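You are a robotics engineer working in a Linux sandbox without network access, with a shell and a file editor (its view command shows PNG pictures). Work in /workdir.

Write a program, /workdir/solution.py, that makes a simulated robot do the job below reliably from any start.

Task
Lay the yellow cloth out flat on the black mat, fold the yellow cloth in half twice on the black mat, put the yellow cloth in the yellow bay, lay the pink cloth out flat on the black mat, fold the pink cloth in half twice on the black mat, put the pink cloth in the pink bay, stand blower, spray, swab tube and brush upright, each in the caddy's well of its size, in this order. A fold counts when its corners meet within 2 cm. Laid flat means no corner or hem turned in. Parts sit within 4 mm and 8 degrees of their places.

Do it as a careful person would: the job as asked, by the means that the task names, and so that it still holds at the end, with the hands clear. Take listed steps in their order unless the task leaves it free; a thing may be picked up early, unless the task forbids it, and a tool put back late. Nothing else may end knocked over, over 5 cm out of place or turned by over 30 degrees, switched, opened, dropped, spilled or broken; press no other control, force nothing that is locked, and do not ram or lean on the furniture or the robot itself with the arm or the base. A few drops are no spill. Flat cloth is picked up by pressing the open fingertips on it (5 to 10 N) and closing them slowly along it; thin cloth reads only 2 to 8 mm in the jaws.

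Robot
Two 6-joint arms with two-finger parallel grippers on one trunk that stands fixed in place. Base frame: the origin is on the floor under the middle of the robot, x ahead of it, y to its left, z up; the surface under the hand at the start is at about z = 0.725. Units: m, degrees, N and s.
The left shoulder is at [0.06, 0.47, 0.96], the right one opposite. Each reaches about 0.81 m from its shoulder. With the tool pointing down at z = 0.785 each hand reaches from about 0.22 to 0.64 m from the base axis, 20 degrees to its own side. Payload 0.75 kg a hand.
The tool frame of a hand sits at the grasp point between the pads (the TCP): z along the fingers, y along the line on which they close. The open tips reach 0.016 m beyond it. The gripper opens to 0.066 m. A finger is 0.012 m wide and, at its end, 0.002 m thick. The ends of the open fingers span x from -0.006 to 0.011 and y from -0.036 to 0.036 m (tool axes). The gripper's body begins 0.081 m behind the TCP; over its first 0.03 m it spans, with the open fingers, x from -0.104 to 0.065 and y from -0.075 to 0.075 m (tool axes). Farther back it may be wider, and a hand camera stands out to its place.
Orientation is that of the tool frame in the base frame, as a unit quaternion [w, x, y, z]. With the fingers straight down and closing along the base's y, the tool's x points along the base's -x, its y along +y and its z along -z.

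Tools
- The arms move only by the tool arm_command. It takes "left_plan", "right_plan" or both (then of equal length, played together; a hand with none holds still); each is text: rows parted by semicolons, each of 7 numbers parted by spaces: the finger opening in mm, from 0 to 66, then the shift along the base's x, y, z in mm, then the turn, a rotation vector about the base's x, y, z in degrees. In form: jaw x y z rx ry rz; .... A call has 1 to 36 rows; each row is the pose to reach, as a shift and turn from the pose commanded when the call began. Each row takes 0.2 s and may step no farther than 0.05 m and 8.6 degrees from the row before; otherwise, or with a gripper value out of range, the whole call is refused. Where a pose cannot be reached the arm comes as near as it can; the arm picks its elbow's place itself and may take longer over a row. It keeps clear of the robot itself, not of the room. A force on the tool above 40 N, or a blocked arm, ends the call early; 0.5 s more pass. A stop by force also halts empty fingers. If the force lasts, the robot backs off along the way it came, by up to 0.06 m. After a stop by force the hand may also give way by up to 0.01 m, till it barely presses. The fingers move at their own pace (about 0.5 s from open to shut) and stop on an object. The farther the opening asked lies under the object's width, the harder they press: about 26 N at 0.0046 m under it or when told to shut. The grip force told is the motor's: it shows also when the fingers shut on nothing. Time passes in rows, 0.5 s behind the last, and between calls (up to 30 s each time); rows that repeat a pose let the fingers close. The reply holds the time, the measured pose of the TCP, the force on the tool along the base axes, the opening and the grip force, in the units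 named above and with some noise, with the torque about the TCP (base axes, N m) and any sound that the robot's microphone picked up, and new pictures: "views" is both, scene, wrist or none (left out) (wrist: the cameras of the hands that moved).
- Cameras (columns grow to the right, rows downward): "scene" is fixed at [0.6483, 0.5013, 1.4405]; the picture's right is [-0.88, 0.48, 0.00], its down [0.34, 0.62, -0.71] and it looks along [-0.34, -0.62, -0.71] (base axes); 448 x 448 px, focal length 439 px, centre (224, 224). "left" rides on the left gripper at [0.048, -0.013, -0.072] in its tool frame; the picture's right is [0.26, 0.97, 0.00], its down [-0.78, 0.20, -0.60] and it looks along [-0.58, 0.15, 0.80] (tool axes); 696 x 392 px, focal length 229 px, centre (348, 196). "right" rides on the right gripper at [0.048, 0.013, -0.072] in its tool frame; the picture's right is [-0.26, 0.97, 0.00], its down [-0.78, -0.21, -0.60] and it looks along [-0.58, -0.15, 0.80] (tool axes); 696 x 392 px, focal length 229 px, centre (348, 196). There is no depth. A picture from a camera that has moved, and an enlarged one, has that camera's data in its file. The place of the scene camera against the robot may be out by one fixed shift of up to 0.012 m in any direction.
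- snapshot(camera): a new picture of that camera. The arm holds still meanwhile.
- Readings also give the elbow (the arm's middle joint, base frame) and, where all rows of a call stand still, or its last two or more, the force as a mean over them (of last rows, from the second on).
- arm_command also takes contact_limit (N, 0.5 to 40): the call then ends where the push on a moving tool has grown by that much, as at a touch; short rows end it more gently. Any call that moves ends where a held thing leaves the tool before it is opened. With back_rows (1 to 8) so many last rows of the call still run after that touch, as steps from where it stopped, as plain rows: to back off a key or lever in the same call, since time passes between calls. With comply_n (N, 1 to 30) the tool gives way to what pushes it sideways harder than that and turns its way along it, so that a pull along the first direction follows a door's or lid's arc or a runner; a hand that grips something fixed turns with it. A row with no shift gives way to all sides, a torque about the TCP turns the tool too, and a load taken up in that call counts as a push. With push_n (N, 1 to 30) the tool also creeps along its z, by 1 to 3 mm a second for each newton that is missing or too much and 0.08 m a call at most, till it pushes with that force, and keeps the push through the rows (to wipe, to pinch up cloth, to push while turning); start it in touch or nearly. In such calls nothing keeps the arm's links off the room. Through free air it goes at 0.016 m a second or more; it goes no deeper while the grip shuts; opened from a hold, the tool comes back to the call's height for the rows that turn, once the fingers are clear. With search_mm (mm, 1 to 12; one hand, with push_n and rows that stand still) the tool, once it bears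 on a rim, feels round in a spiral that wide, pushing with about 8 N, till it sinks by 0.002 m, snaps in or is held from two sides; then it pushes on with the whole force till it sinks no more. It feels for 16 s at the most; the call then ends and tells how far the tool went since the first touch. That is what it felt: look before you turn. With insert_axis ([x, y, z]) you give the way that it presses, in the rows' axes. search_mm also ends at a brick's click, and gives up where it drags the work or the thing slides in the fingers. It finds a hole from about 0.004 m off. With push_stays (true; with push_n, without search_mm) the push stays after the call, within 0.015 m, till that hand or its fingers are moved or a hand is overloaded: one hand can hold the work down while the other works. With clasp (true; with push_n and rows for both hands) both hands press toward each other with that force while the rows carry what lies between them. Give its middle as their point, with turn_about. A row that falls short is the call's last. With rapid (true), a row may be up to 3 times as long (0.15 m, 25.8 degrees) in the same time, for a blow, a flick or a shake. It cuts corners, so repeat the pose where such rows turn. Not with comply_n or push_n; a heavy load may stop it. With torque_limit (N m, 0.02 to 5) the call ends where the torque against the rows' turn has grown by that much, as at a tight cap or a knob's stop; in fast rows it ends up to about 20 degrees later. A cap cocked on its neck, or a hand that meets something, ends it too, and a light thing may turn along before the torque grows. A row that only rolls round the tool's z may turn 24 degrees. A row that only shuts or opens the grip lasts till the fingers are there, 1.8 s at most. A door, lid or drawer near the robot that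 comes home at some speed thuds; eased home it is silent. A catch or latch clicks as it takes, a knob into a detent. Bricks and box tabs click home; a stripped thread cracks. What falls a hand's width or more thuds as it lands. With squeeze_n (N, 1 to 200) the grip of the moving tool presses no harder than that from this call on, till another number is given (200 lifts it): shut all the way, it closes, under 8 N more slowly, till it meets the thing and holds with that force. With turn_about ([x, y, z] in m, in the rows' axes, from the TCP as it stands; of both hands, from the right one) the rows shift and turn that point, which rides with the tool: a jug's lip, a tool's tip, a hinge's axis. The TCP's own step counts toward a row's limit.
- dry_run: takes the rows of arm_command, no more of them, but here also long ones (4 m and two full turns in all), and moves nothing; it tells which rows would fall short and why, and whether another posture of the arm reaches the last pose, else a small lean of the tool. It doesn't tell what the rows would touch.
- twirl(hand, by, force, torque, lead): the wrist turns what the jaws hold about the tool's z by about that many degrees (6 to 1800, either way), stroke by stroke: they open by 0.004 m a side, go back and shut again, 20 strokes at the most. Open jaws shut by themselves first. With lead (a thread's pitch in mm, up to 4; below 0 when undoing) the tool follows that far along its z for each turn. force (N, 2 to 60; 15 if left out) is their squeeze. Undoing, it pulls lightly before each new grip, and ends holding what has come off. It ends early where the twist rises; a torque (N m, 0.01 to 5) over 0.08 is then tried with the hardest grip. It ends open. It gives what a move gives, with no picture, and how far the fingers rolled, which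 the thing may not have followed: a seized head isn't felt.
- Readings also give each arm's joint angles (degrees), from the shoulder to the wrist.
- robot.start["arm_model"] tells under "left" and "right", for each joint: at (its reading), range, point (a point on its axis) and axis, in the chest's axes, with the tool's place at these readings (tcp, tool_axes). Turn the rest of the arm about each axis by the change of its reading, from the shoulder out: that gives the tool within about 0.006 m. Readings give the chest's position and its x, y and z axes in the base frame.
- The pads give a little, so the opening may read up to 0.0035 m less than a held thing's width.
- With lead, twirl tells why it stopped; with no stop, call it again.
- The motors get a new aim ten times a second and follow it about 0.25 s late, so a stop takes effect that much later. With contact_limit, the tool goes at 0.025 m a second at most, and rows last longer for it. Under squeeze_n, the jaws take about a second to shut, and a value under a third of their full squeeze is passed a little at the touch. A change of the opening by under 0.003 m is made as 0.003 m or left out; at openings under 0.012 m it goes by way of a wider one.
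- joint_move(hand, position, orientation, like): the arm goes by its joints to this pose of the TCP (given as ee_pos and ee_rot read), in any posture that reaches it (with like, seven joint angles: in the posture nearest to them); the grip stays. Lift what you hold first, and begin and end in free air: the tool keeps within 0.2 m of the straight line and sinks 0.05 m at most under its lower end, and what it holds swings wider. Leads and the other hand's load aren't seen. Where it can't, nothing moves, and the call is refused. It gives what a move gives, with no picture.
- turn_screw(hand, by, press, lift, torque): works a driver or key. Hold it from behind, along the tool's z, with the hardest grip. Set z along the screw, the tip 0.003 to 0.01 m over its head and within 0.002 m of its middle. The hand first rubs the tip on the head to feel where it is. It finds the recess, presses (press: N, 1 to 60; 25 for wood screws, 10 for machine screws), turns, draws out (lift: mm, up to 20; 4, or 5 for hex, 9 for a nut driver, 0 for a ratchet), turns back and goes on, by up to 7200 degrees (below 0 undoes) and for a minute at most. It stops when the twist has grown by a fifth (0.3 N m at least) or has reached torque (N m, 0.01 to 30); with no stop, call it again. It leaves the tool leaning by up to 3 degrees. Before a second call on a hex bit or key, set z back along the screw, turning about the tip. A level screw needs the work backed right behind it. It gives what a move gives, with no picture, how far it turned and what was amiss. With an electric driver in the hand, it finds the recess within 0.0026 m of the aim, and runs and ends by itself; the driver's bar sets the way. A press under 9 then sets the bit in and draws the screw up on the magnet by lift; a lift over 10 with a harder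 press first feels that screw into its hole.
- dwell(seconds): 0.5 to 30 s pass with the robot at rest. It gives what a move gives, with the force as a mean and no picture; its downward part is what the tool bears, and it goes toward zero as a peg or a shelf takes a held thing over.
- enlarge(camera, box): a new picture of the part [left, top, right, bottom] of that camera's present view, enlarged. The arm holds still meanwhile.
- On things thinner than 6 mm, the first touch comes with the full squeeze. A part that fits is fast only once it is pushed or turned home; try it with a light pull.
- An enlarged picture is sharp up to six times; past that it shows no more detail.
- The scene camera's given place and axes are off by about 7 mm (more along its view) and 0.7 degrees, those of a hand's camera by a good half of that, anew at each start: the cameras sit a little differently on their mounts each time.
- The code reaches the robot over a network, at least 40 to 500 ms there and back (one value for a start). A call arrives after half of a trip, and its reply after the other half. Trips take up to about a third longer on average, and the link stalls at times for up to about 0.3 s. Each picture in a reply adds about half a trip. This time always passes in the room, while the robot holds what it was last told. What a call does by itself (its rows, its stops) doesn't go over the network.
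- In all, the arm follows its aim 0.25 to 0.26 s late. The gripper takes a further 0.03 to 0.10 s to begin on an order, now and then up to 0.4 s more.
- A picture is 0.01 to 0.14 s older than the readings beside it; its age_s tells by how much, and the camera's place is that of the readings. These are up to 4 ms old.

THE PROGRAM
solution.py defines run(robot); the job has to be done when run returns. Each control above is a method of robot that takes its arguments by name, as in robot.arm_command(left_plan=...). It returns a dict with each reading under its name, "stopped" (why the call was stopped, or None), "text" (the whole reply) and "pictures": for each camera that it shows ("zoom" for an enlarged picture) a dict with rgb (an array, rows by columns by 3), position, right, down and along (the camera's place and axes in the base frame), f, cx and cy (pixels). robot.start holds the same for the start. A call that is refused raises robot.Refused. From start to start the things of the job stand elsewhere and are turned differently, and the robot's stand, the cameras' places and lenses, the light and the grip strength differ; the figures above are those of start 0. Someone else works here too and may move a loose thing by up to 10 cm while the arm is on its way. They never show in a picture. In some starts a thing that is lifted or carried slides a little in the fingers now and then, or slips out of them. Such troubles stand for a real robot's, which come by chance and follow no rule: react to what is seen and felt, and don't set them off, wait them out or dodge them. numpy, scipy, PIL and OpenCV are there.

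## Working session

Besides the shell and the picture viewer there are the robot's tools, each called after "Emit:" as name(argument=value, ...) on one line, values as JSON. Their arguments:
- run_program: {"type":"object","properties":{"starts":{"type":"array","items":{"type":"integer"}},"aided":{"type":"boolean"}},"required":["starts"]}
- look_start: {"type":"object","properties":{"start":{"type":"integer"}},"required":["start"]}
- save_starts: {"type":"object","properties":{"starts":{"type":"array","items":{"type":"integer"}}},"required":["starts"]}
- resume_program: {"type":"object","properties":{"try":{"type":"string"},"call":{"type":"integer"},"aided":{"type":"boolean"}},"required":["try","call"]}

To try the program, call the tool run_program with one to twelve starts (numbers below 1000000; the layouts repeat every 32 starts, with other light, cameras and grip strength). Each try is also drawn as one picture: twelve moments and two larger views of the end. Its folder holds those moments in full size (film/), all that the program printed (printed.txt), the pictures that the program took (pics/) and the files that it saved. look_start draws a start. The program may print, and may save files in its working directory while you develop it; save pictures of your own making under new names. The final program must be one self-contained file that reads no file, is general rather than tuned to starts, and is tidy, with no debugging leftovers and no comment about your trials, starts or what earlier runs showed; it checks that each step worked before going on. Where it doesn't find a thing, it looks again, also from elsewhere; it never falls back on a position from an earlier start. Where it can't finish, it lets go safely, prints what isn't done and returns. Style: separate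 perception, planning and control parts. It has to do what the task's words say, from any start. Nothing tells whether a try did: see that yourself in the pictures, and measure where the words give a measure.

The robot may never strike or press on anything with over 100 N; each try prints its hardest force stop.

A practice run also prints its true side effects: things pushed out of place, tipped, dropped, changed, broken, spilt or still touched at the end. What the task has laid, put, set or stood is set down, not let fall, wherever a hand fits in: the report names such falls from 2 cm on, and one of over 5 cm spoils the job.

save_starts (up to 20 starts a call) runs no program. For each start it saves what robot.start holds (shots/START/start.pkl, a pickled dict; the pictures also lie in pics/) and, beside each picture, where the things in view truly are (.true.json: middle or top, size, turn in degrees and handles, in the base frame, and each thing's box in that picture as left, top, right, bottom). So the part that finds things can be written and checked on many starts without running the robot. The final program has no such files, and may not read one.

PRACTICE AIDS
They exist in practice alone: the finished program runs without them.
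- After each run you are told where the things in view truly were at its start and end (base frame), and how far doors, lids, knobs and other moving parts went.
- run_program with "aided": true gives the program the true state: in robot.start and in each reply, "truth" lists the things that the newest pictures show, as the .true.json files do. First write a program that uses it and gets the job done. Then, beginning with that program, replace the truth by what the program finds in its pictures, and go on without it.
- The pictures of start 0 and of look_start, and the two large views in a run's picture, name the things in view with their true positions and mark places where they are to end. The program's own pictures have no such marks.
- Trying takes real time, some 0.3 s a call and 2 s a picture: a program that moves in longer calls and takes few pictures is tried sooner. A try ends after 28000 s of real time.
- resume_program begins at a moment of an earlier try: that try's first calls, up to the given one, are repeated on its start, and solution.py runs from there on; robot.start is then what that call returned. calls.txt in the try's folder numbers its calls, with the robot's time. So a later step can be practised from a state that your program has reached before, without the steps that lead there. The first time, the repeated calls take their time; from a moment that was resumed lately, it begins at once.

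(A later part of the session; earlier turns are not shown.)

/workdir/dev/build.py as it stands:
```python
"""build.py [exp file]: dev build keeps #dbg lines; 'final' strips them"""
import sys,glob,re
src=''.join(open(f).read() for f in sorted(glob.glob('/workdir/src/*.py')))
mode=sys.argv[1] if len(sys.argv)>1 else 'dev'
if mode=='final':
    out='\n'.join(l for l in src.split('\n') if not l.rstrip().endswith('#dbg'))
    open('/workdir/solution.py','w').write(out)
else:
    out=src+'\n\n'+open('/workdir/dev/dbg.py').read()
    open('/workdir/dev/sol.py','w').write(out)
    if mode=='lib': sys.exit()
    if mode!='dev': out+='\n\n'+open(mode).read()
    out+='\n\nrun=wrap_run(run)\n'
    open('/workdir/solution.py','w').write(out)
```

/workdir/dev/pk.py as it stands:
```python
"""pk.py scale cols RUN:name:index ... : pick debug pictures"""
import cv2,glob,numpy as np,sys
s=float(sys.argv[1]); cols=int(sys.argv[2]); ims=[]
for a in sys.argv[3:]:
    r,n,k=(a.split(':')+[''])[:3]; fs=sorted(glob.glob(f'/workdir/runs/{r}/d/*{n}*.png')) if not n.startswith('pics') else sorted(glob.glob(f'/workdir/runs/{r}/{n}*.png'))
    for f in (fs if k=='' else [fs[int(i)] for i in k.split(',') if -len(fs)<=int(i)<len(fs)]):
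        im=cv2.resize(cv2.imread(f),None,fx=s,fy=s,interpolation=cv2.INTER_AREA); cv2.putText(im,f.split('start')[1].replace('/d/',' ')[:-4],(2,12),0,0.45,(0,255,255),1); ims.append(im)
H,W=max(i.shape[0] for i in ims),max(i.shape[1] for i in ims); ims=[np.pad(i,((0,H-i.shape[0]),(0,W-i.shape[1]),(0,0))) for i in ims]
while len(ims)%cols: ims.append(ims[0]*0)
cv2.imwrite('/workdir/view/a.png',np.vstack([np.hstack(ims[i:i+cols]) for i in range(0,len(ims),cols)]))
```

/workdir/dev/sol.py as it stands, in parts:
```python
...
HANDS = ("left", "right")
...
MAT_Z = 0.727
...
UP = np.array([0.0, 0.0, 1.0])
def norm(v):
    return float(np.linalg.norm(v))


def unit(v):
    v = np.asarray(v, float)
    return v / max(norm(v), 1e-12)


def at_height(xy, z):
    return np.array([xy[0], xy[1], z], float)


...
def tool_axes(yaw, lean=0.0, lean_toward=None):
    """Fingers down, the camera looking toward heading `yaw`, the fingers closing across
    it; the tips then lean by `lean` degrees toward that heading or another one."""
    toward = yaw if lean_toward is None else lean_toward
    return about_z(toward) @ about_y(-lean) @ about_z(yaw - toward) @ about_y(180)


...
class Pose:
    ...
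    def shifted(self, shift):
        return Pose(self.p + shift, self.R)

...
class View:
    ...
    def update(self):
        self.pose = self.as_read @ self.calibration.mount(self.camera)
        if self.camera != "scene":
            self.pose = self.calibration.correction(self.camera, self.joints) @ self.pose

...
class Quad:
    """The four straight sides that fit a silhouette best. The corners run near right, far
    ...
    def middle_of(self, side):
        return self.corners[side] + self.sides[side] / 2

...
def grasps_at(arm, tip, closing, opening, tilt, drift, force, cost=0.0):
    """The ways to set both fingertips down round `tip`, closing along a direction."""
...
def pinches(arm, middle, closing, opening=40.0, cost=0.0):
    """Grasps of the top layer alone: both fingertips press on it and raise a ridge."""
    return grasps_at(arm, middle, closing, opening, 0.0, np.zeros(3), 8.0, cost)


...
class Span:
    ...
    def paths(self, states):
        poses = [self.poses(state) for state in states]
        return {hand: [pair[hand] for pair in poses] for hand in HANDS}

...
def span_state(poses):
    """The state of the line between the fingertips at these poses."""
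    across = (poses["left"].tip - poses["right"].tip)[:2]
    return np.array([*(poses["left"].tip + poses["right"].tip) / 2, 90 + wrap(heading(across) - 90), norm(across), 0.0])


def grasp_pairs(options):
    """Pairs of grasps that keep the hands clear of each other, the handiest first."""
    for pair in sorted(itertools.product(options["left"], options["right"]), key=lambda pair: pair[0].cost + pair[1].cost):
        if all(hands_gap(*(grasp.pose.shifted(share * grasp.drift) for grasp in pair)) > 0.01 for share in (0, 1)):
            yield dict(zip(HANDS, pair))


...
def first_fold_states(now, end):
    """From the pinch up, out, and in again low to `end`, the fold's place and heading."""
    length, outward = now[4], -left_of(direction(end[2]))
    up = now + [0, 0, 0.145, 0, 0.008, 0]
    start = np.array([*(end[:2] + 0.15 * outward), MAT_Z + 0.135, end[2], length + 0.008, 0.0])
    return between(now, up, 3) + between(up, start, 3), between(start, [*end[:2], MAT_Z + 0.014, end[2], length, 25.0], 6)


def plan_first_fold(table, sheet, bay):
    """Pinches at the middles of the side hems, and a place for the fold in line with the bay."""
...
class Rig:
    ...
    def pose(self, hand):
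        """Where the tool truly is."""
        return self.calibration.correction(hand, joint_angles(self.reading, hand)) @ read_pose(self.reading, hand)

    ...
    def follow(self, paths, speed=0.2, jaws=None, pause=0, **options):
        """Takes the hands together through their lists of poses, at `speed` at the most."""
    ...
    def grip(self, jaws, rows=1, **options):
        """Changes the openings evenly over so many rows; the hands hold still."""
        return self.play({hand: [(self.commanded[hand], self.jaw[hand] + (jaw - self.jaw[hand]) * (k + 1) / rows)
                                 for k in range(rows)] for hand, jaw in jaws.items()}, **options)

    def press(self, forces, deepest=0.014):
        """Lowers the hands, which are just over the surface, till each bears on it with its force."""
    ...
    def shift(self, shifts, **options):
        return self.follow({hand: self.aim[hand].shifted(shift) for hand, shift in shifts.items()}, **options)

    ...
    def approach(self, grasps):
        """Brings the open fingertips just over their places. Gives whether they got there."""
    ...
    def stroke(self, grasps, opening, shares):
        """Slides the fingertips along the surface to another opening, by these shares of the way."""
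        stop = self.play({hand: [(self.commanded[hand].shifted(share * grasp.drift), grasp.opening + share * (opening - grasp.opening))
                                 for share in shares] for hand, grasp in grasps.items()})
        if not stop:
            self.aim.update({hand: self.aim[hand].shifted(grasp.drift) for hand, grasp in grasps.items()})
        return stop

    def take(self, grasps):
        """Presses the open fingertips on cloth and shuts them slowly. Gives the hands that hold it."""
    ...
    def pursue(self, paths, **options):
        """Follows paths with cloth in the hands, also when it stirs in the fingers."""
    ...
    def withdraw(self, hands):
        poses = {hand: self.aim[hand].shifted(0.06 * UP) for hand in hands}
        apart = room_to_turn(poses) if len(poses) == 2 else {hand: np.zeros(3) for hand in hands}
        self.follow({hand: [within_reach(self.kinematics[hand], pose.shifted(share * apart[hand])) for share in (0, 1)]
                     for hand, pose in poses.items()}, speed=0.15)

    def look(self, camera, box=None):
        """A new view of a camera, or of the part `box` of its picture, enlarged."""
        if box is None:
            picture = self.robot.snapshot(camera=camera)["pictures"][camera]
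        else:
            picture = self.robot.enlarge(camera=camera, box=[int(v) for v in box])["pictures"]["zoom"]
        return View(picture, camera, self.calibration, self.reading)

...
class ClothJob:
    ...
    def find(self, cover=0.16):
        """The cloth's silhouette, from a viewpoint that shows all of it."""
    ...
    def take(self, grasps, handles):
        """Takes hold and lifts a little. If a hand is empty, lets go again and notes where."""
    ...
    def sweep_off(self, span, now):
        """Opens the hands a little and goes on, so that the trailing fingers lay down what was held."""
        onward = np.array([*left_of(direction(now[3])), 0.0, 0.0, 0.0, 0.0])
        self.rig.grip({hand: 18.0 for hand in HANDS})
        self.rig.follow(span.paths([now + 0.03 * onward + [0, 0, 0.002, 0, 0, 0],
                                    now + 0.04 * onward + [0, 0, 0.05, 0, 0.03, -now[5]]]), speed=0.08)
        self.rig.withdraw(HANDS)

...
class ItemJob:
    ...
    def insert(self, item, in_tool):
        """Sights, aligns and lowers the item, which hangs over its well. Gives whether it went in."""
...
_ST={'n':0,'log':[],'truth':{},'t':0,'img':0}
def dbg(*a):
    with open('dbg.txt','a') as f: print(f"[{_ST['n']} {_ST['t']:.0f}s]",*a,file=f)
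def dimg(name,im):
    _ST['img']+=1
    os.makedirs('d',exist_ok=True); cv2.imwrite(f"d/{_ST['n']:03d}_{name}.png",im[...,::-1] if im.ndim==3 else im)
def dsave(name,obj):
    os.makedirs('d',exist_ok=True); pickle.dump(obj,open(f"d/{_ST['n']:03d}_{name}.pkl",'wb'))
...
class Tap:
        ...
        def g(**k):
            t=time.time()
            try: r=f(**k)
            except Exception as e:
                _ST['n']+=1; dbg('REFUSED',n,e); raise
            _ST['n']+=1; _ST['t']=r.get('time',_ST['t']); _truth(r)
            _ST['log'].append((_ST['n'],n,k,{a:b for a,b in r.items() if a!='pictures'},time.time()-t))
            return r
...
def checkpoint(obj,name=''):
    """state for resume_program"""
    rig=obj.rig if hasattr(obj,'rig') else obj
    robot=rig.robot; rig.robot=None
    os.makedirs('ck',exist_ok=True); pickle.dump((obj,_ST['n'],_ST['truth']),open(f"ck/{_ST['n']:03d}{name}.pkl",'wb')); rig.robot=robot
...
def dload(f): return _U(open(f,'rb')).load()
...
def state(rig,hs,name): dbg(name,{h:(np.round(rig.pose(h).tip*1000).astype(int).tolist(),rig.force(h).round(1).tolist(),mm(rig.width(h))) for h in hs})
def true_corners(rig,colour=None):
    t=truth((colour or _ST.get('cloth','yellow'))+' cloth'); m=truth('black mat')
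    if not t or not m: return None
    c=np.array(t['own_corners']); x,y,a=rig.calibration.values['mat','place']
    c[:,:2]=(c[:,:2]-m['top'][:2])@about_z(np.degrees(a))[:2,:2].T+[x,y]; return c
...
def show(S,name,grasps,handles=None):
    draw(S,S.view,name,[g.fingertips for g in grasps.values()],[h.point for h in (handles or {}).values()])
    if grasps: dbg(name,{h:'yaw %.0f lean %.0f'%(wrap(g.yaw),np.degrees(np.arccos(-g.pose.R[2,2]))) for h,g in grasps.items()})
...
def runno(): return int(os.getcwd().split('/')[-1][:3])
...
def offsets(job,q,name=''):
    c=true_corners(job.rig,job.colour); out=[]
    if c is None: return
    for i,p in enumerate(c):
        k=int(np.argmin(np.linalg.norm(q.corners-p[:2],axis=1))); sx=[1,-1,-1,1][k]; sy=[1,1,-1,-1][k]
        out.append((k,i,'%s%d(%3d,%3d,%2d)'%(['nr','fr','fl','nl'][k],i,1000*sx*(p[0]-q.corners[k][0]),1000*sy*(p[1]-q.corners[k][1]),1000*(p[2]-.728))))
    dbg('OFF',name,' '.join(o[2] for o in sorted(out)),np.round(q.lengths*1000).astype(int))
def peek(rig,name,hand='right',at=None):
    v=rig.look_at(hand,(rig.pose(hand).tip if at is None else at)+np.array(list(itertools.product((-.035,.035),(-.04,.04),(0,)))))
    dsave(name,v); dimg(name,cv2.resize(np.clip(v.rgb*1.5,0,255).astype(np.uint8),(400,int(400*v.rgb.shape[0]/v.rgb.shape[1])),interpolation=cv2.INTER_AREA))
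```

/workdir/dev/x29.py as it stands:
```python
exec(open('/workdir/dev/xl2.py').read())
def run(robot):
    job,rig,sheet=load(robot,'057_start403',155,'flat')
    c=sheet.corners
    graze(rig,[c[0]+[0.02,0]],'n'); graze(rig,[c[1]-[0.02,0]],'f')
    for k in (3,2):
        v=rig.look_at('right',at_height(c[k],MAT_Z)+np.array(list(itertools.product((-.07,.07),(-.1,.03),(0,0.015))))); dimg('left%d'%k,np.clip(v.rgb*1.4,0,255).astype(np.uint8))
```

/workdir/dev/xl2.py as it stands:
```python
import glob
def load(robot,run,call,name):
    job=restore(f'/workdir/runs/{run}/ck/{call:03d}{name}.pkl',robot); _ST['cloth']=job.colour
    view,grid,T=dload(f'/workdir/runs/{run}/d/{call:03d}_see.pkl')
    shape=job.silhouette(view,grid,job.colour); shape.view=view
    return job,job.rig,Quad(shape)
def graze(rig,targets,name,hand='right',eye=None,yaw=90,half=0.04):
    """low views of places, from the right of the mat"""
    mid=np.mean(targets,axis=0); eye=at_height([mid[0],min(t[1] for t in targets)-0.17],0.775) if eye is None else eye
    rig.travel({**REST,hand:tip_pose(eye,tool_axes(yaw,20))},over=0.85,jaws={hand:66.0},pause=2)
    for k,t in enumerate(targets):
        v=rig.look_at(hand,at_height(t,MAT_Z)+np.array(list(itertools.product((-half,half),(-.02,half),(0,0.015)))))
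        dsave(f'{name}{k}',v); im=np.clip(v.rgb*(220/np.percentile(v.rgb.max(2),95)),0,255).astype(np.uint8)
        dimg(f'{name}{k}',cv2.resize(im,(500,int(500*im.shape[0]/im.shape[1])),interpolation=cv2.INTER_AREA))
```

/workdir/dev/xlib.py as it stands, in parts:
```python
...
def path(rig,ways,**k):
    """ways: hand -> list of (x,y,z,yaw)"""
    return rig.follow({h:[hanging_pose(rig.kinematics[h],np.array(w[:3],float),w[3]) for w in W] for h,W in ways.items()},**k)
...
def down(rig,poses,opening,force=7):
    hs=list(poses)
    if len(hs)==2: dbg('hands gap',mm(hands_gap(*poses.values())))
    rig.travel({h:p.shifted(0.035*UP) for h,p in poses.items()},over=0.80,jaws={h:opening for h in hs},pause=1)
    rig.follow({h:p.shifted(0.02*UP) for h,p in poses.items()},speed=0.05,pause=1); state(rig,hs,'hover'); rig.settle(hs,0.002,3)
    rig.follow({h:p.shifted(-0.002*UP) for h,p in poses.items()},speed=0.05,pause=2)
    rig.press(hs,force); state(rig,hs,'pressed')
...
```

View /workdir/view/a.png

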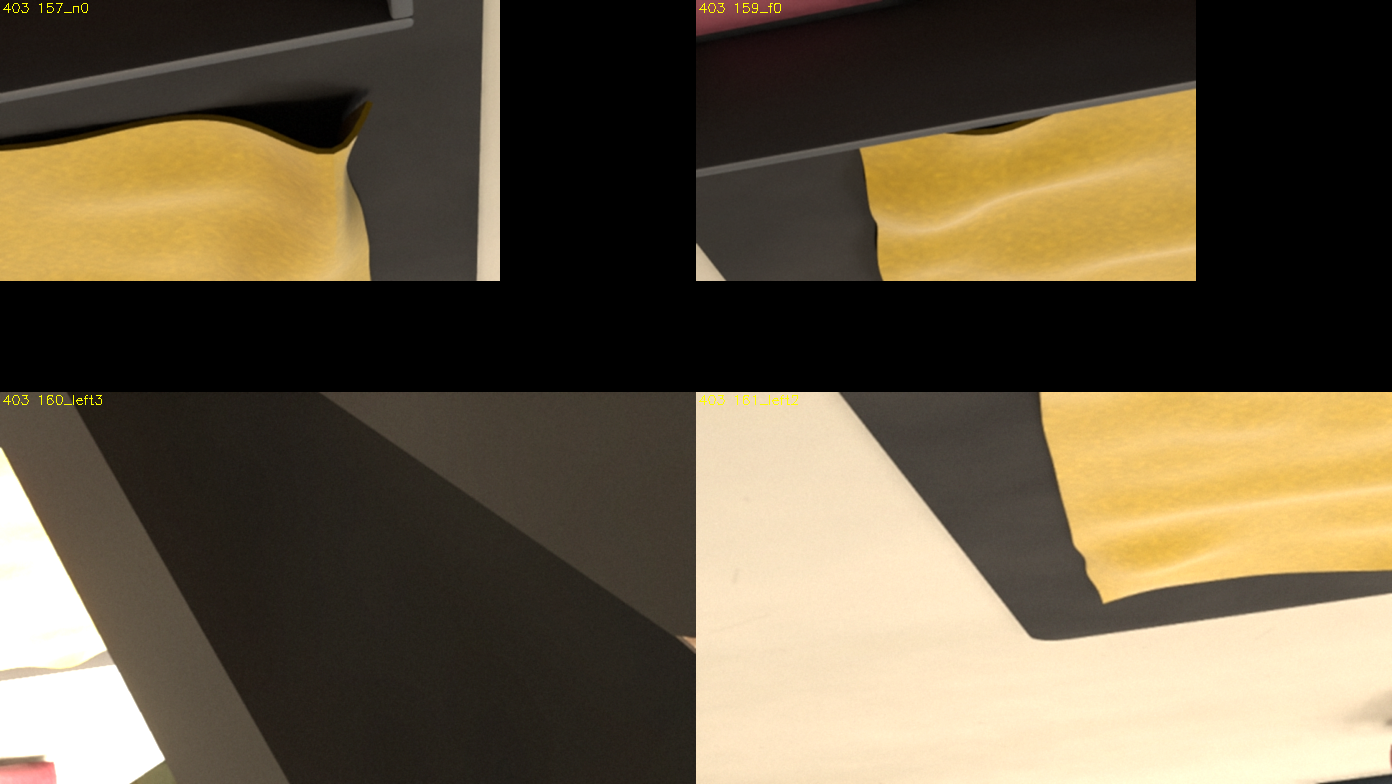

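```bash
cd /workdir && cat > dev/t22.py <<'E'
"""corners by layer through the stages"""
import sys,glob,ast; sys.path.insert(0,'/workdir/dev')
from sol import *; from sol import _ST
def f(v): return '(%3d,%3d,%2d)'%tuple(np.round(1000*np.array(v)))
for r in sys.argv[1:]:
 for d in sorted(glob.glob('/workdir/runs/'+r+'*')):
  cks=sorted(glob.glob(d+'/ck/*.pkl')); S={}
  for ck in cks:
    n=ck.split('/')[-1]; call,name=n[:3],n[3:-4]; job,_,T=dload(ck); _ST['truth'].update(T); c=true_corners(job.rig,job.colour)
    if name=='flat':
        m=c.mean(0); k=lambda sx,sy: int(np.argmax((c-m)[:,:2]@[sx,sy])); order=[k(-1,1),k(1,1),k(1,-1),k(-1,-1)]; c=c[order]
        print(d.split('/')[-1][:3],d.split('start')[1].ljust(3),job.colour[0],'sides',[int(1000*norm(c[i]-c[i-1])) for i in (1,3,2,0)],end=' ')
    else:
        c=c[order]
        if name=='strip': print('L',f(c[1]-c[0]),'R',f(c[2]-c[3]),end=' ')
        else:
            w=max(norm((a-b)[:2]) for a in c for b in c)
            print('|',name[:3],*([f(c[i]-c[0]) for i in (1,2,3)] if w<0.05 else []),'%2.0f'%(1000*w),end='\n' if name=='bay' else ' ')
E
python3 dev/t22.py 049 050 057
```

```text
050 18  y sides [248, 256, 245, 252] L (  0, -8, 8) R (  2, -4, 0) | pac 140 | bay 145
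050 18  p sides [239, 245, 243, 248] L ( 15,  3,13) R ( 17, 13, 5) | pac ( 15,  5,13) ( 11, -5,15) (  2,  4,18) 16 | bay ( 13,  1, 9) ( 12,-12, 3) ( 10, -8, 5) 17
050 19  y sides [245, 251, 241, 249] L (-11,-15,10) R (  1, -5,11) | pac 143 | bay 127
050 19  p sides [246, 254, 255, 249] L ( 12,  9, 4) R (  2,  1, 1) | pac 60 | bay 60
050 20  y sides [254, 250, 249, 249] L (  2,  1, 3) R (  4,  3, 9) | pac (  1,  2, 2) ( -7,  7, 0) (-17,  8, 7) 19 | bay (  0,  2, 2) ( -7,  1, 4) (-12,-14, 7) 20
050 20  p sides [243, 258, 242, 258] L (-10,-16,17) R (  0, -1, 6) | pac ( -8, -9, 9) (  2,  4,10) (  0, -6,14) 16 | bay ( -8,-13, 8) ( -2,  0,11) ( -4,-16,12) 16
050 22  y sides [255, 256, 251, 257] L (  2, -6, 0) R (  4, -2, 4) | pac ( -1,  0, 2) ( -5,  4,10) ( -8, -2,11)  8 | bay ( -2,  2, 1) (-12, -4,10) (-13,-12,10) 18
050 22  p sides [255, 247, 249, 253] L ( 14, 18, 5) R ( -1, 14, 9) | pac 139 | bay 119
050 23  y sides [247, 251, 246, 253] L (  0,-18, 9) R (-12, -9,10) | pac (  1,-15, 8) (-10, 15, 4) ( -2, -5, 9) 32 | bay (  3,-17, 6) (-12,  1, 2) (  1,-15, 6) 23
050 23  p sides [238, 257, 253, 248] L ( -8, 15,-5) R (  1, 17, 7) | pac 139 | bay 179
050 25  y sides [257, 250, 249, 251] L (  4, -5, 4) R (  4, -4,10) | pac 131 | bay 125
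050 25  p sides [247, 256, 247, 254] L ( -2,-18, 0) R (  4, -6, 3) | pac 164 | bay 136
050 26  y sides [250, 247, 251, 256] L ( -1, -7,13) R (  2,  1,17) | pac (  1, -7,10) ( -7, 19, 2) ( -3,  5,22) 27 | bay ( -1, -6,11) ( -9,  8, 8) ( -6, -8,18) 16
050 26  p sides [243, 242, 250, 254] L (-17, 15,-3) R (  1, 18, 0) | pac 145 | bay 109
057 401 y sides [238, 241, 246, 254] L (-16,  3, 4) R (-15, 14,-10) | pac (-18,  6, 2) (-24,  5,16) ( -4,  6,10) 25 | bay (-19,  7, 2) (-26,  1,19) (  3, -6, 4) 30
057 401 p sides [254, 229, 246, 253] L ( 14,-24, 7) R (-24,-16, 7) | pac 130 | bay 121
057 402 y sides [255, 243, 252, 251] L (  4,  4, 7) R (  5,  5, 1) | pac (  1,  7, 2) ( -8, 19, 6) (-16, 16,13) 23 | bay (  1,  4, 3) ( -8, 10, 7) ( -9,  0, 6) 13
057 402 p sides [241, 252, 252, 248] L (-14, 15,-7) R (  5, 18,13) | pac (-21, 19,-5) ( -3, -2, 2) (-10,  0,15) 28 | bay (-22, 15,-7) ( -4,-14,-3) ( -4,-16, 9) 36
057 403 y sides [252, 248, 254, 253] L (  5,-17, 3) R (-20,-12,-11) | pac 170 | bay 153
057 403 p sides [247, 257, 254, 252] L ( -5, -4,15) R (  2, -1, 9) | pac ( -2,  1, 2) (  3,  7, 2) (  1, -6,13) 13 | bay ( -2,  1, 2) (  3,  1, 3) (  3,-14,13) 16
057 404 y sides [253, 239, 251, 253] L (  5,-18, 3) R (-16,-18,-15) | pac 191 | bay 154
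057 404 p sides [256, 250, 253, 252] L (  1,  0, 3) R (  3,  2,10) | pac ( -1,  2, 2) ( -2, 23, 0) ( -5, 19,13) 23 | bay (  1,  4, 2) (  3, 17, 2) (  2, 13,14) 17
057 405 y sides [254, 255, 239, 250] L (  4, -2, 2) R (  6,  6, 1) | pac (  3,  0, 4) (  0,  1, 5) (-15,  2, 6) 18 | bay (  2, -2, 4) ( -4, -6,-7) ( -8, -8,-6) 12
057 405 p sides [252, 248, 255, 253] L ( 16,  0,15) R (-19,-12,-12) | pac ( 15,  2,10) ( -8, 20, 5) ( 16,  0, 9) 31 | bay (  5,-13, 9) (-17, -4, 8) ( 14,-35, 1) 44
057 409 y sides [234, 254, 250, 254] L (  5,-18,-5) R (-28,-17, 0) | pac 199 | bay 169
057 409 p sides [256, 247, 254, 255] L ( 14, 13, 7) R (  6,  2, 1) | pac 160 | bay 139
057 410 y sides [251, 245, 249, 256] L (  1,-10, 1) R (-19, -5, 7) | pac 171 | bay 148
057 410 p sides [253, 251, 251, 254] L (  1,  2, 6) R ( 11,  7, 9) | pac 152 | bay 159
```

```bash
cd /workdir && python3 - <<'E'
s=open('dev/xl2.py').read()
s=s.replace("tool_axes(yaw,20)","tool_axes(yaw,42)").replace("min(t[1] for t in targets)-0.17],0.775)","min(t[1] for t in targets)-0.07],0.775)")
s=s.replace("im=np.clip(v.rgb*","im=np.clip(v.rgb[::-1,::-1]*")
open('dev/xl2.py','w').write(s)
E
cat > dev/x30.py <<'E'
exec(open('/workdir/dev/xl2.py').read())
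def sides(job,name):
    c=true_corners(job.rig); dbg(name,[int(1000*norm(c[i]-c[i-1])) for i in range(4)],np.round(c*1000).astype(int).tolist())
def run(robot):
    job,rig,sheet=load(robot,'057_start403',155,'flat')
    c=sheet.corners; sides(job,'before')
    G={}; 
    for hand,k,s in (('right',0,0),('left',3,2)):
        inward=sheet.inward(3); p=c[k]+0.014*sheet.inward(s)
        G[hand]=grasps_at(rig.kinematics[hand],at_height(p+0.014*inward,MAT_Z),inward,0.0,0.0,at_height(-0.02*inward,0),4.0)[0]
    inward=at_height(inward,0)
    rig.approach({h:replace(g,pose=g.pose.shifted(-0.018*inward)) for h,g in G.items()})
    rig.follow({h:[g.pose.shifted(-0.016*inward+0.015*UP),g.pose.shifted(0.001*UP)] for h,g in G.items()},speed=0.04,pause=2)
    rig.press({h:4.0 for h in G}); state(rig,G,'pressed'); peek(rig,'pressed')
    rig.stroke(G,0.0,[0.25,0.5,0.75,1,1]); state(rig,G,'pulled'); peek(rig,'pulled')
    rig.withdraw(HANDS)
    graze(rig,[c[0]+[0.02,0]],'n'); graze(rig,[c[1]-[0.02,0]],'f')
    sheet=Quad(job.find()); offsets(job,sheet); sides(job,'after'); show(sheet.shape,'after',{})
E
python3 dev/build.py dev/x30.py
```

```text
(no output)
```

Emit:
resume_program(try="057_start403", call=155, aided=true)

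```text
start 403: the program ran to its end; ended at 294 s after 19 calls; force stops 0; side effects: none; picture: runs/059_start403/film.png
truly, at the start (base frame, m): yellow cloth middle [0.483, 0.14, 0.74], its own corners [[0.381, 0.099, 0.726], [0.451, 0.147, 0.726], [0.557, 0.076, 0.727], [0.478, 0.23, 0.727]], 29% lying open; black mat top [0.45, -0.1, 0.727], turned -90.0 degrees; yellow bay top [0.396, -0.37, 0.729], turned -90.0 degrees; pink cloth middle [0.42, 0.263, 0.741], its own corners [[0.429, 0.337, 0.726], [0.504, 0.282, 0.726], [0.403, 0.32, 0.729], [0.329, 0.294, 0.726]], 27% lying open; pink bay top [0.564, -0.37, 0.729], turned -90.0 degrees; air blower middle [0.517, -0.611, 0.777], turned -146.0 degrees; screen spray middle [0.415, -0.595, 0.777], turned 68.0 degrees; swab tube middle [0.66, -0.566, 0.764], turned -39.0 degrees; dusting brush middle [0.524, -0.548, 0.769], turned -63.0 degrees; cleaning caddy middle [0.48, -0.396, 0.739], turned -90.0 degrees
truly, at the end (base frame, m): yellow cloth middle [0.443, -0.104, 0.729], its own corners [[0.563, -0.237, 0.728], [0.575, 0.016, 0.73], [0.32, 0.033, 0.728], [0.311, -0.222, 0.73]], 99% lying open; black mat top [0.45, -0.1, 0.727], turned -90.0 degrees; yellow bay top [0.396, -0.37, 0.729], turned -90.0 degrees; pink cloth middle [0.42, 0.263, 0.741], its own corners [[0.429, 0.337, 0.726], [0.504, 0.282, 0.726], [0.403, 0.32, 0.729], [0.329, 0.294, 0.726]], 27% lying open; pink bay top [0.564, -0.37, 0.729], turned -90.0 degrees; air blower middle [0.517, -0.611, 0.777], turned -146.0 degrees; screen spray middle [0.415, -0.595, 0.777], turned 68.0 degrees; swab tube middle [0.66, -0.566, 0.764], turned -39.0 degrees; dusting brush middle [0.524, -0.548, 0.769], turned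 -63.0 degrees; array drive middle [0.365, 0.473, 0.783], turned -90.0 degrees; array drive middle [0.365, 0.501, 0.783], turned -90.0 degrees; array drive middle [0.365, 0.529, 0.783], turned -90.0 degrees; array drive middle [0.365, 0.557, 0.783], turned -90.0 degrees; drive rack middle [0.365, 0.515, 0.74], turned -90.0 degrees; memory module middle [0.484, 0.459, 0.748], turned -90.0 degrees; memory module middle [0.484, 0.541, 0.748], turned -90.0 degrees
```

```bash
cd /workdir && cat runs/059*/dbg.txt | cut -c1-220; python3 dev/pk.py 1 3 059_start403:
```

```text
[155 0s] before [248, 254, 252, 253] [[557, -243, 728], [577, 10, 730], [325, 32, 728], [309, -220, 729]]
[164 278s] pressed {'right': ([327, -208, 729], [-2.0, -1.5, 3.2], 0.0), 'left': ([335, 17, 727], [-2.6, 3.6, 4.4], 0.0)}
[166 280s] pulled {'right': ([318, -207, 729], [3.6, 1.3, 3.8], 0.0), 'left': ([330, 19, 727], [4.8, -3.0, 5.3], 0.0)}
[174 293s] see yellow area 1.03 open 0.99 top 0.734
[174 293s] OFF  nr3( -1,  3, 2) fr0(  3,  4, 0) fl1(  2, -1, 2) nl2(  0,  0, 0) [254 256 259 258]
[174 293s] after [252, 253, 255, 255] [[557, -239, 728], [572, 13, 730], [317, 34, 728], [305, -221, 730]]
[174 293s] real time 45 cpu 1
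```

View /workdir/view/a.png

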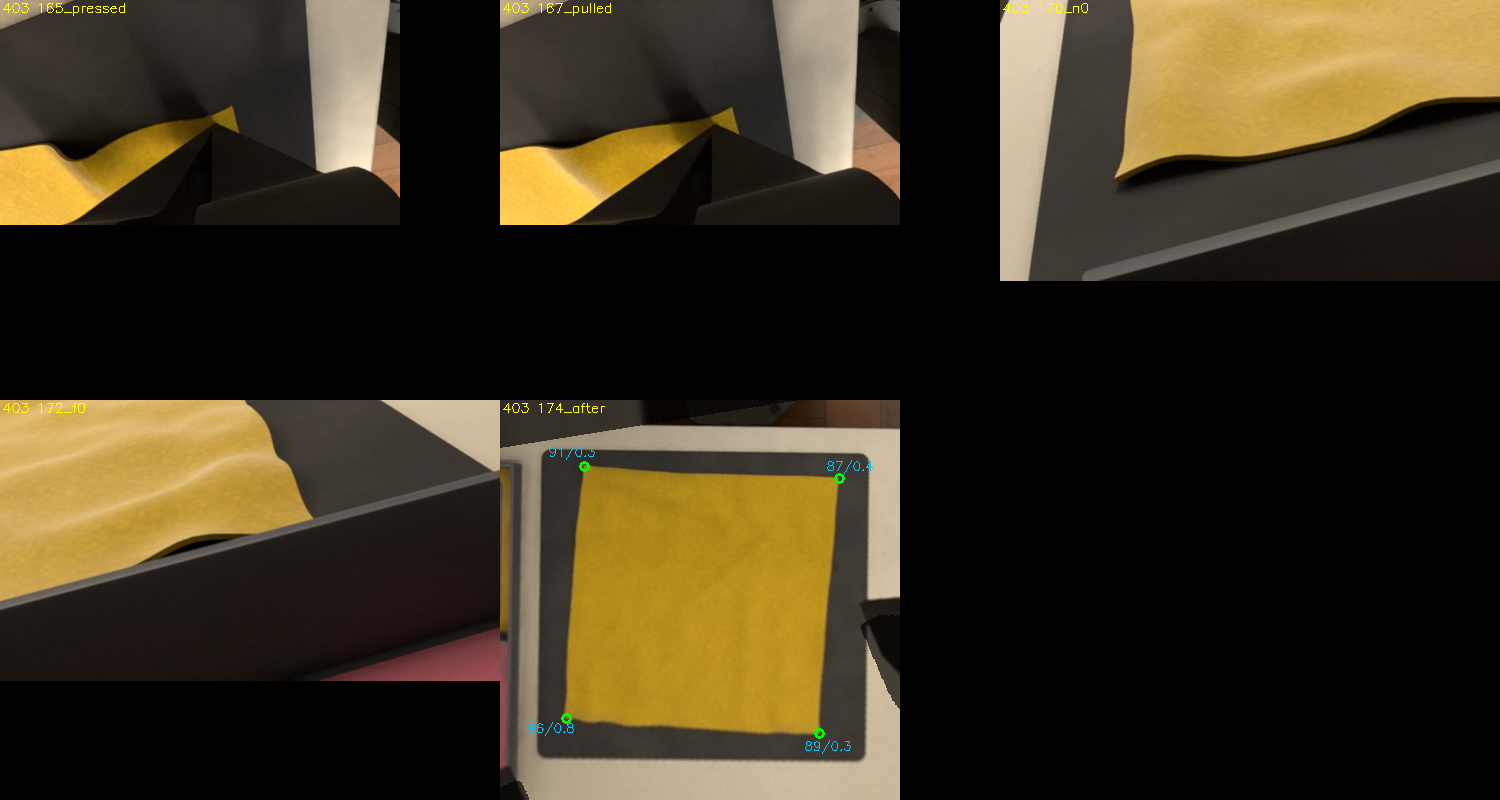

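```bash
cd /workdir && python3 - <<'E'
import glob,os,subprocess
a=[]
for s,k in (('057_start402',0),('057_start403',1),('057_start404',1),('057_start405',0),('050_start20',0),('050_start26',0),('050_start22',0),('050_start23',0)):
    ck=sorted(glob.glob(f'/workdir/runs/{s}/ck/*packet.pkl'))[k]
    a.append(f'{s}/d/{os.path.basename(ck)[:3]}_see')
subprocess.run(['python3','dev/crop.py','0.5','4']+a,env=dict(os.environ,HALF='0.095'))
E
```

```text
(no output)
```

View /workdir/view/a.png

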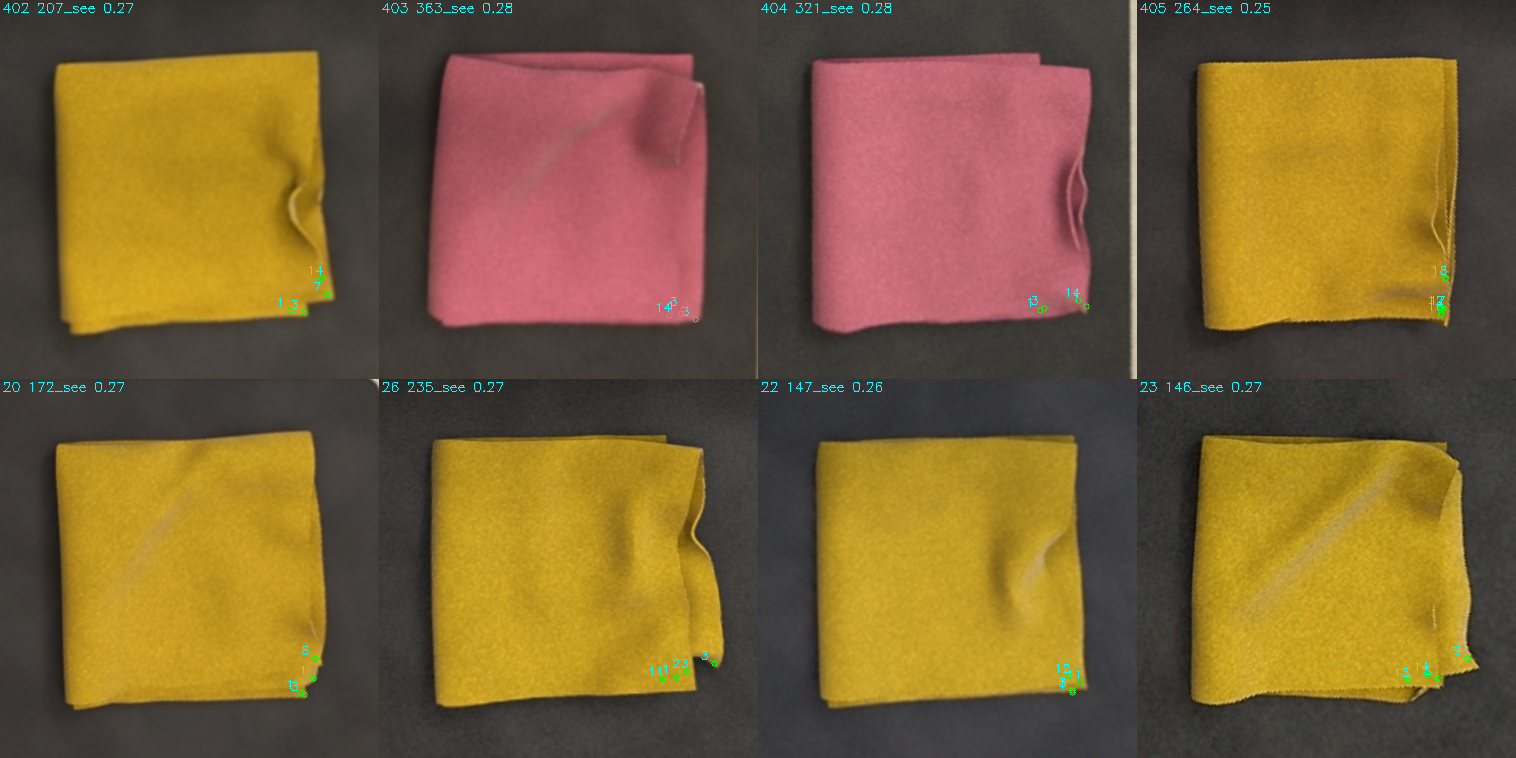

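```bash
cd /workdir && cat > dev/x31.py <<'E'
exec(open('/workdir/dev/xl2.py').read())
def sides(job,name):
    c=true_corners(job.rig); dbg(name,[int(1000*norm(c[i]-c[i-1])) for i in range(4)])
def rub(job,sheet):
    rig=job.rig; c=sheet.corners; G={}
    for hand,k,s in (('right',0,0),('left',3,2)):
        inward=sheet.inward(3); p=c[k]+0.014*sheet.inward(s)
        G[hand]=grasps_at(rig.kinematics[hand],at_height(p+0.014*inward,MAT_Z),inward,0.0,0.0,at_height(-0.02*inward,0),4.0)[0]
    inward=at_height(inward,0)
    rig.approach({h:replace(g,pose=g.pose.shifted(-0.018*inward)) for h,g in G.items()})
    rig.follow({h:[g.pose.shifted(-0.016*inward+0.015*UP),g.pose.shifted(0.001*UP)] for h,g in G.items()},speed=0.04,pause=2)
    rig.press({h:4.0 for h in G}); rig.stroke(G,0.0,[0.25,0.5,0.75,1,1]); rig.withdraw(HANDS)
def trial(job,sheet,off,opening=40.0):
    rig=job.rig; u=unit(sheet.sides[0]-sheet.sides[2])
    options={hand:pinches(rig.kinematics[hand],at_height(sheet.middle_of(side)+0.021*sheet.inward(side)+o*u/1000,MAT_Z),unit(sheet.sides[side]),opening) for hand,side,o in (("left",2,off[0]),("right",0,off[1]))}
    G=next(grasp_pairs(options)); rig.take(G); down={h:rig.aim[h] for h in HANDS}
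    out=[]
    for z in (0.0,0.045):
        if z: rig.shift({h:z*UP for h in HANDS},speed=0.08,pause=2)
        for h in HANDS:
            v=rig.look(h); dsave('p'+h,v); dimg('p'+h,np.clip(v.rgb*1.4,0,255).astype(np.uint8))
        c=true_corners(rig)
        for h in HANDS:
            t=rig.pose(h).tip; k=np.argsort(np.abs(c[:,1]-t[1]))[:2]; d=np.sort((c[k,:2]-t[:2])@u)
            out.append('%s %.0f/%.0f=%.0f'%(h[0],-1000*d[0],1000*d[1],-1000*d.sum()))
    dbg('TRIAL',off,opening,out)
    rig.follow({h:down[h].shifted(0.006*UP) for h in HANDS},speed=0.06,pause=2); rig.press({h:7.0 for h in HANDS})
    rig.grip({h:opening+6 for h in HANDS},5); rig.withdraw(HANDS)
    sheet=Quad(job.find()); offsets(job,sheet); sides(job,'back'); show(sheet.shape,'back',{})
    return sheet
def run(robot):
    job,rig,sheet=load(robot,'057_start403',155,'flat')
    rub(job,sheet); sheet=Quad(job.find()); checkpoint(job,'flat')
    for off in ((0,0),(8,-8),(-8,8),(0,0),(-13,-13)): sheet=trial(job,sheet,off)
E
python3 dev/build.py dev/x31.py
```

```text
(no output)
```

Emit:
resume_program(try="057_start403", call=155, aided=true)

```text
start 403: the program ran to its end; ended at 483 s after 120 calls; force stops 0; side effects: none; picture: runs/060_start403/film.png
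truly, at the start (base frame, m): yellow cloth middle [0.483, 0.14, 0.74], its own corners [[0.381, 0.099, 0.726], [0.451, 0.147, 0.726], [0.557, 0.076, 0.727], [0.478, 0.23, 0.727]], 29% lying open; black mat top [0.45, -0.1, 0.727], turned -90.0 degrees; yellow bay top [0.396, -0.37, 0.729], turned -90.0 degrees; pink cloth middle [0.42, 0.263, 0.741], its own corners [[0.429, 0.337, 0.726], [0.504, 0.282, 0.726], [0.403, 0.32, 0.729], [0.329, 0.294, 0.726]], 27% lying open; pink bay top [0.564, -0.37, 0.729], turned -90.0 degrees; air blower middle [0.517, -0.611, 0.777], turned -146.0 degrees; screen spray middle [0.415, -0.595, 0.777], turned 68.0 degrees; swab tube middle [0.66, -0.566, 0.764], turned -39.0 degrees; dusting brush middle [0.524, -0.548, 0.769], turned -63.0 degrees; cleaning caddy middle [0.48, -0.396, 0.739], turned -90.0 degrees
truly, at the end (base frame, m): yellow cloth middle [0.425, -0.106, 0.734], its own corners [[0.486, -0.25, 0.729], [0.517, -0.002, 0.732], [0.366, 0.034, 0.728], [0.348, -0.209, 0.737]], 58% lying open; black mat top [0.45, -0.1, 0.727], turned -90.0 degrees; yellow bay top [0.396, -0.37, 0.729], turned -90.0 degrees; pink cloth middle [0.42, 0.263, 0.741], its own corners [[0.429, 0.337, 0.726], [0.504, 0.282, 0.726], [0.403, 0.32, 0.729], [0.329, 0.294, 0.726]], 27% lying open; pink bay top [0.564, -0.37, 0.729], turned -90.0 degrees; air blower middle [0.517, -0.611, 0.777], turned -146.0 degrees; screen spray middle [0.415, -0.595, 0.777], turned 68.0 degrees; swab tube middle [0.66, -0.566, 0.764], turned -39.0 degrees; dusting brush middle [0.524, -0.548, 0.769], turned -63.0 degrees; array drive middle [0.365, 0.473, 0.783], turned -90.0 degrees; array drive middle [0.365, 0.501, 0.783], turned -90.0 degrees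; drive rack middle [0.365, 0.515, 0.74], turned -90.0 degrees; array chassis middle [0.515, 0.75, 0.799], turned -90.0 degrees
```

```bash
cd /workdir && grep -E "TRIAL|back|OFF|Error|line|STOP" runs/060*/dbg.txt | cut -c1-220; python3 dev/pk.py 0.6 4 060_start403:pleft:0,1 060_start403:pright:0,1 060_start403:back:0,1,2,4
```

```text
[181 307s] TRIAL (0, 0) 40.0 ['l 113/111=2', 'r 114/110=4', 'l 108/105=3', 'r 102/105=-2']
[188 326s] OFF  nr3(  1,  1, 2) fr0(  3,  4, 0) fl1(  2,  0, 3) nl2(  7,  0, 0) [218 251 228 257]
[188 326s] back [214, 247, 217, 256]
[203 346s] TRIAL (8, -8) 40.0 ['l 99/101=-2', 'r 102/101=1', 'l 98/95=3', 'r 91/91=-1']
[210 360s] OFF  nr3(  4,  0, 3) fr0(  3,  2, 0) fl1(  2,  0, 2) nl2( 10,  0, 0) [204 253 206 257]
[210 360s] back [196, 251, 193, 257]
[223 382s] TRIAL (-8, 8) 40.0 ['l 84/100=-16', 'r 111/85=25', 'l 82/90=-8', 'r 102/81=21']
[230 401s] OFF  nr3(  0,  0, 2) fr0(  3,  6, 0) fl1(  4, -4, 2) nl2(  4,  3, 0) [190 250 194 258]
[230 401s] back [185, 249, 185, 255]
[245 425s] TRIAL (0, 0) 40.0 ['l 83/95=-11', 'r 73/74=-1', 'l 79/92=-13', 'r 80/61=19']
[253 444s] OFF  nr3( -3, -7, 2) fr0(  7,  4, 1) fl1(  4, -1, 2) nl2(  1, 14, 0) [144 259 216 255]
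[253 444s] back [137, 256, 206, 247]
[267 467s] TRIAL (-13, -13) 40.0 ['l 73/99=-26', 'r 46/59=-12', 'l 70/93=-23', 'r 56/46=10']
[275 483s] OFF  nr3(  8, -5, 9) fr0(  0,  9, 1) fl1(  1, -3, 4) nl2(  0,  9, 0) [158 255 159 249]
[275 483s] back [144, 249, 155, 243]
```

View /workdir/view/a.png

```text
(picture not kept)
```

```bash
cd /workdir && python3 - <<'E'
s=open('dev/x31.py').read()
s=s[:s.index('def trial')]+'''
def trial(job,sheet,off,opening=40.0):
    rig=job.rig; u=unit(sheet.sides[0]-sheet.sides[2])
    _,span,end=plan_first_fold(job.table,sheet,job.bay)
    options={hand:pinches(rig.kinematics[hand],at_height(sheet.middle_of(side)+0.021*sheet.inward(side)+o*u/1000,MAT_Z),unit(sheet.sides[side]),opening) for hand,side,o in (("left",2,off[0]),("right",0,off[1]))}
    G=next(grasp_pairs(options)); rig.take(G); out=[]
    rise,lay=first_fold_states(span_state({h:rig.pose(h) for h in HANDS}),end)
    def meas():
        rig.look('scene'); c=true_corners(rig)
        for h in HANDS:
            t=rig.pose(h).tip; k=np.argsort(np.abs(c[:,1]-t[1]))[:2]; k=k[np.argsort(c[k,0])]; d=np.linalg.norm(c[k]-t,axis=1)
            out.append('%s %.0f/%.0f'%(h[0],*1000*d))
    meas(); rig.pursue(span.paths(rise),speed=0.1,pause=2); meas()
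    for h in HANDS: dimg('p'+h,np.clip(rig.look(h).rgb*1.4,0,255).astype(np.uint8))
    rig.pursue(span.paths(lay),speed=0.1,pause=1); meas(); job.sweep_off(span,lay[-1])
    dbg('TRIAL',off,opening,out)
    job.expected=lay[-1][:2]+[0.055,0]; strip=Quad(job.find(0.14)); offsets(job,strip); show(strip.shape,'strip',{}); checkpoint(job,'strip')
def run(robot):
    job,rig,sheet=load(robot,'057_start403',155,'flat')
    rub(job,sheet); sheet=Quad(job.find())
    trial(job,sheet,{61:(5,-5),62:(-5,5),63:(9,-9),64:(0,0)}[runno()])
'''
open('dev/x32.py','w').write(s)
E
python3 dev/build.py dev/x32.py
```

```text
(no output)
```

Emit:
resume_program(try="057_start403", call=155, aided=true)

```text
start 403: the program ran to its end; ended at 325 s after 36 calls; force stops 0; side effects: none; picture: runs/061_start403/film.png
truly, at the start (base frame, m): yellow cloth middle [0.483, 0.14, 0.74], its own corners [[0.381, 0.099, 0.726], [0.451, 0.147, 0.726], [0.557, 0.076, 0.727], [0.478, 0.23, 0.727]], 29% lying open; black mat top [0.45, -0.1, 0.727], turned -90.0 degrees; yellow bay top [0.396, -0.37, 0.729], turned -90.0 degrees; pink cloth middle [0.42, 0.263, 0.741], its own corners [[0.429, 0.337, 0.726], [0.504, 0.282, 0.726], [0.403, 0.32, 0.729], [0.329, 0.294, 0.726]], 27% lying open; pink bay top [0.564, -0.37, 0.729], turned -90.0 degrees; air blower middle [0.517, -0.611, 0.777], turned -146.0 degrees; screen spray middle [0.415, -0.595, 0.777], turned 68.0 degrees; swab tube middle [0.66, -0.566, 0.764], turned -39.0 degrees; dusting brush middle [0.524, -0.548, 0.769], turned -63.0 degrees; cleaning caddy middle [0.48, -0.396, 0.739], turned -90.0 degrees
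truly, at the end (base frame, m): yellow cloth middle [0.397, -0.105, 0.73], its own corners [[0.458, -0.226, 0.742], [0.441, 0.027, 0.733], [0.468, 0.019, 0.728], [0.448, -0.236, 0.74]], 51% lying open; black mat top [0.45, -0.1, 0.727], turned -90.0 degrees; yellow bay top [0.396, -0.37, 0.729], turned -90.0 degrees; pink cloth middle [0.42, 0.263, 0.741], its own corners [[0.429, 0.337, 0.726], [0.504, 0.282, 0.726], [0.403, 0.32, 0.729], [0.329, 0.294, 0.726]], 27% lying open; pink bay top [0.564, -0.37, 0.729], turned -90.0 degrees; air blower middle [0.517, -0.611, 0.777], turned -146.0 degrees; screen spray middle [0.415, -0.595, 0.777], turned 68.0 degrees; swab tube middle [0.66, -0.566, 0.764], turned -39.0 degrees; dusting brush middle [0.524, -0.548, 0.769], turned -63.0 degrees; array chassis middle [0.515, 0.75, 0.799], turned -90.0 degrees
```

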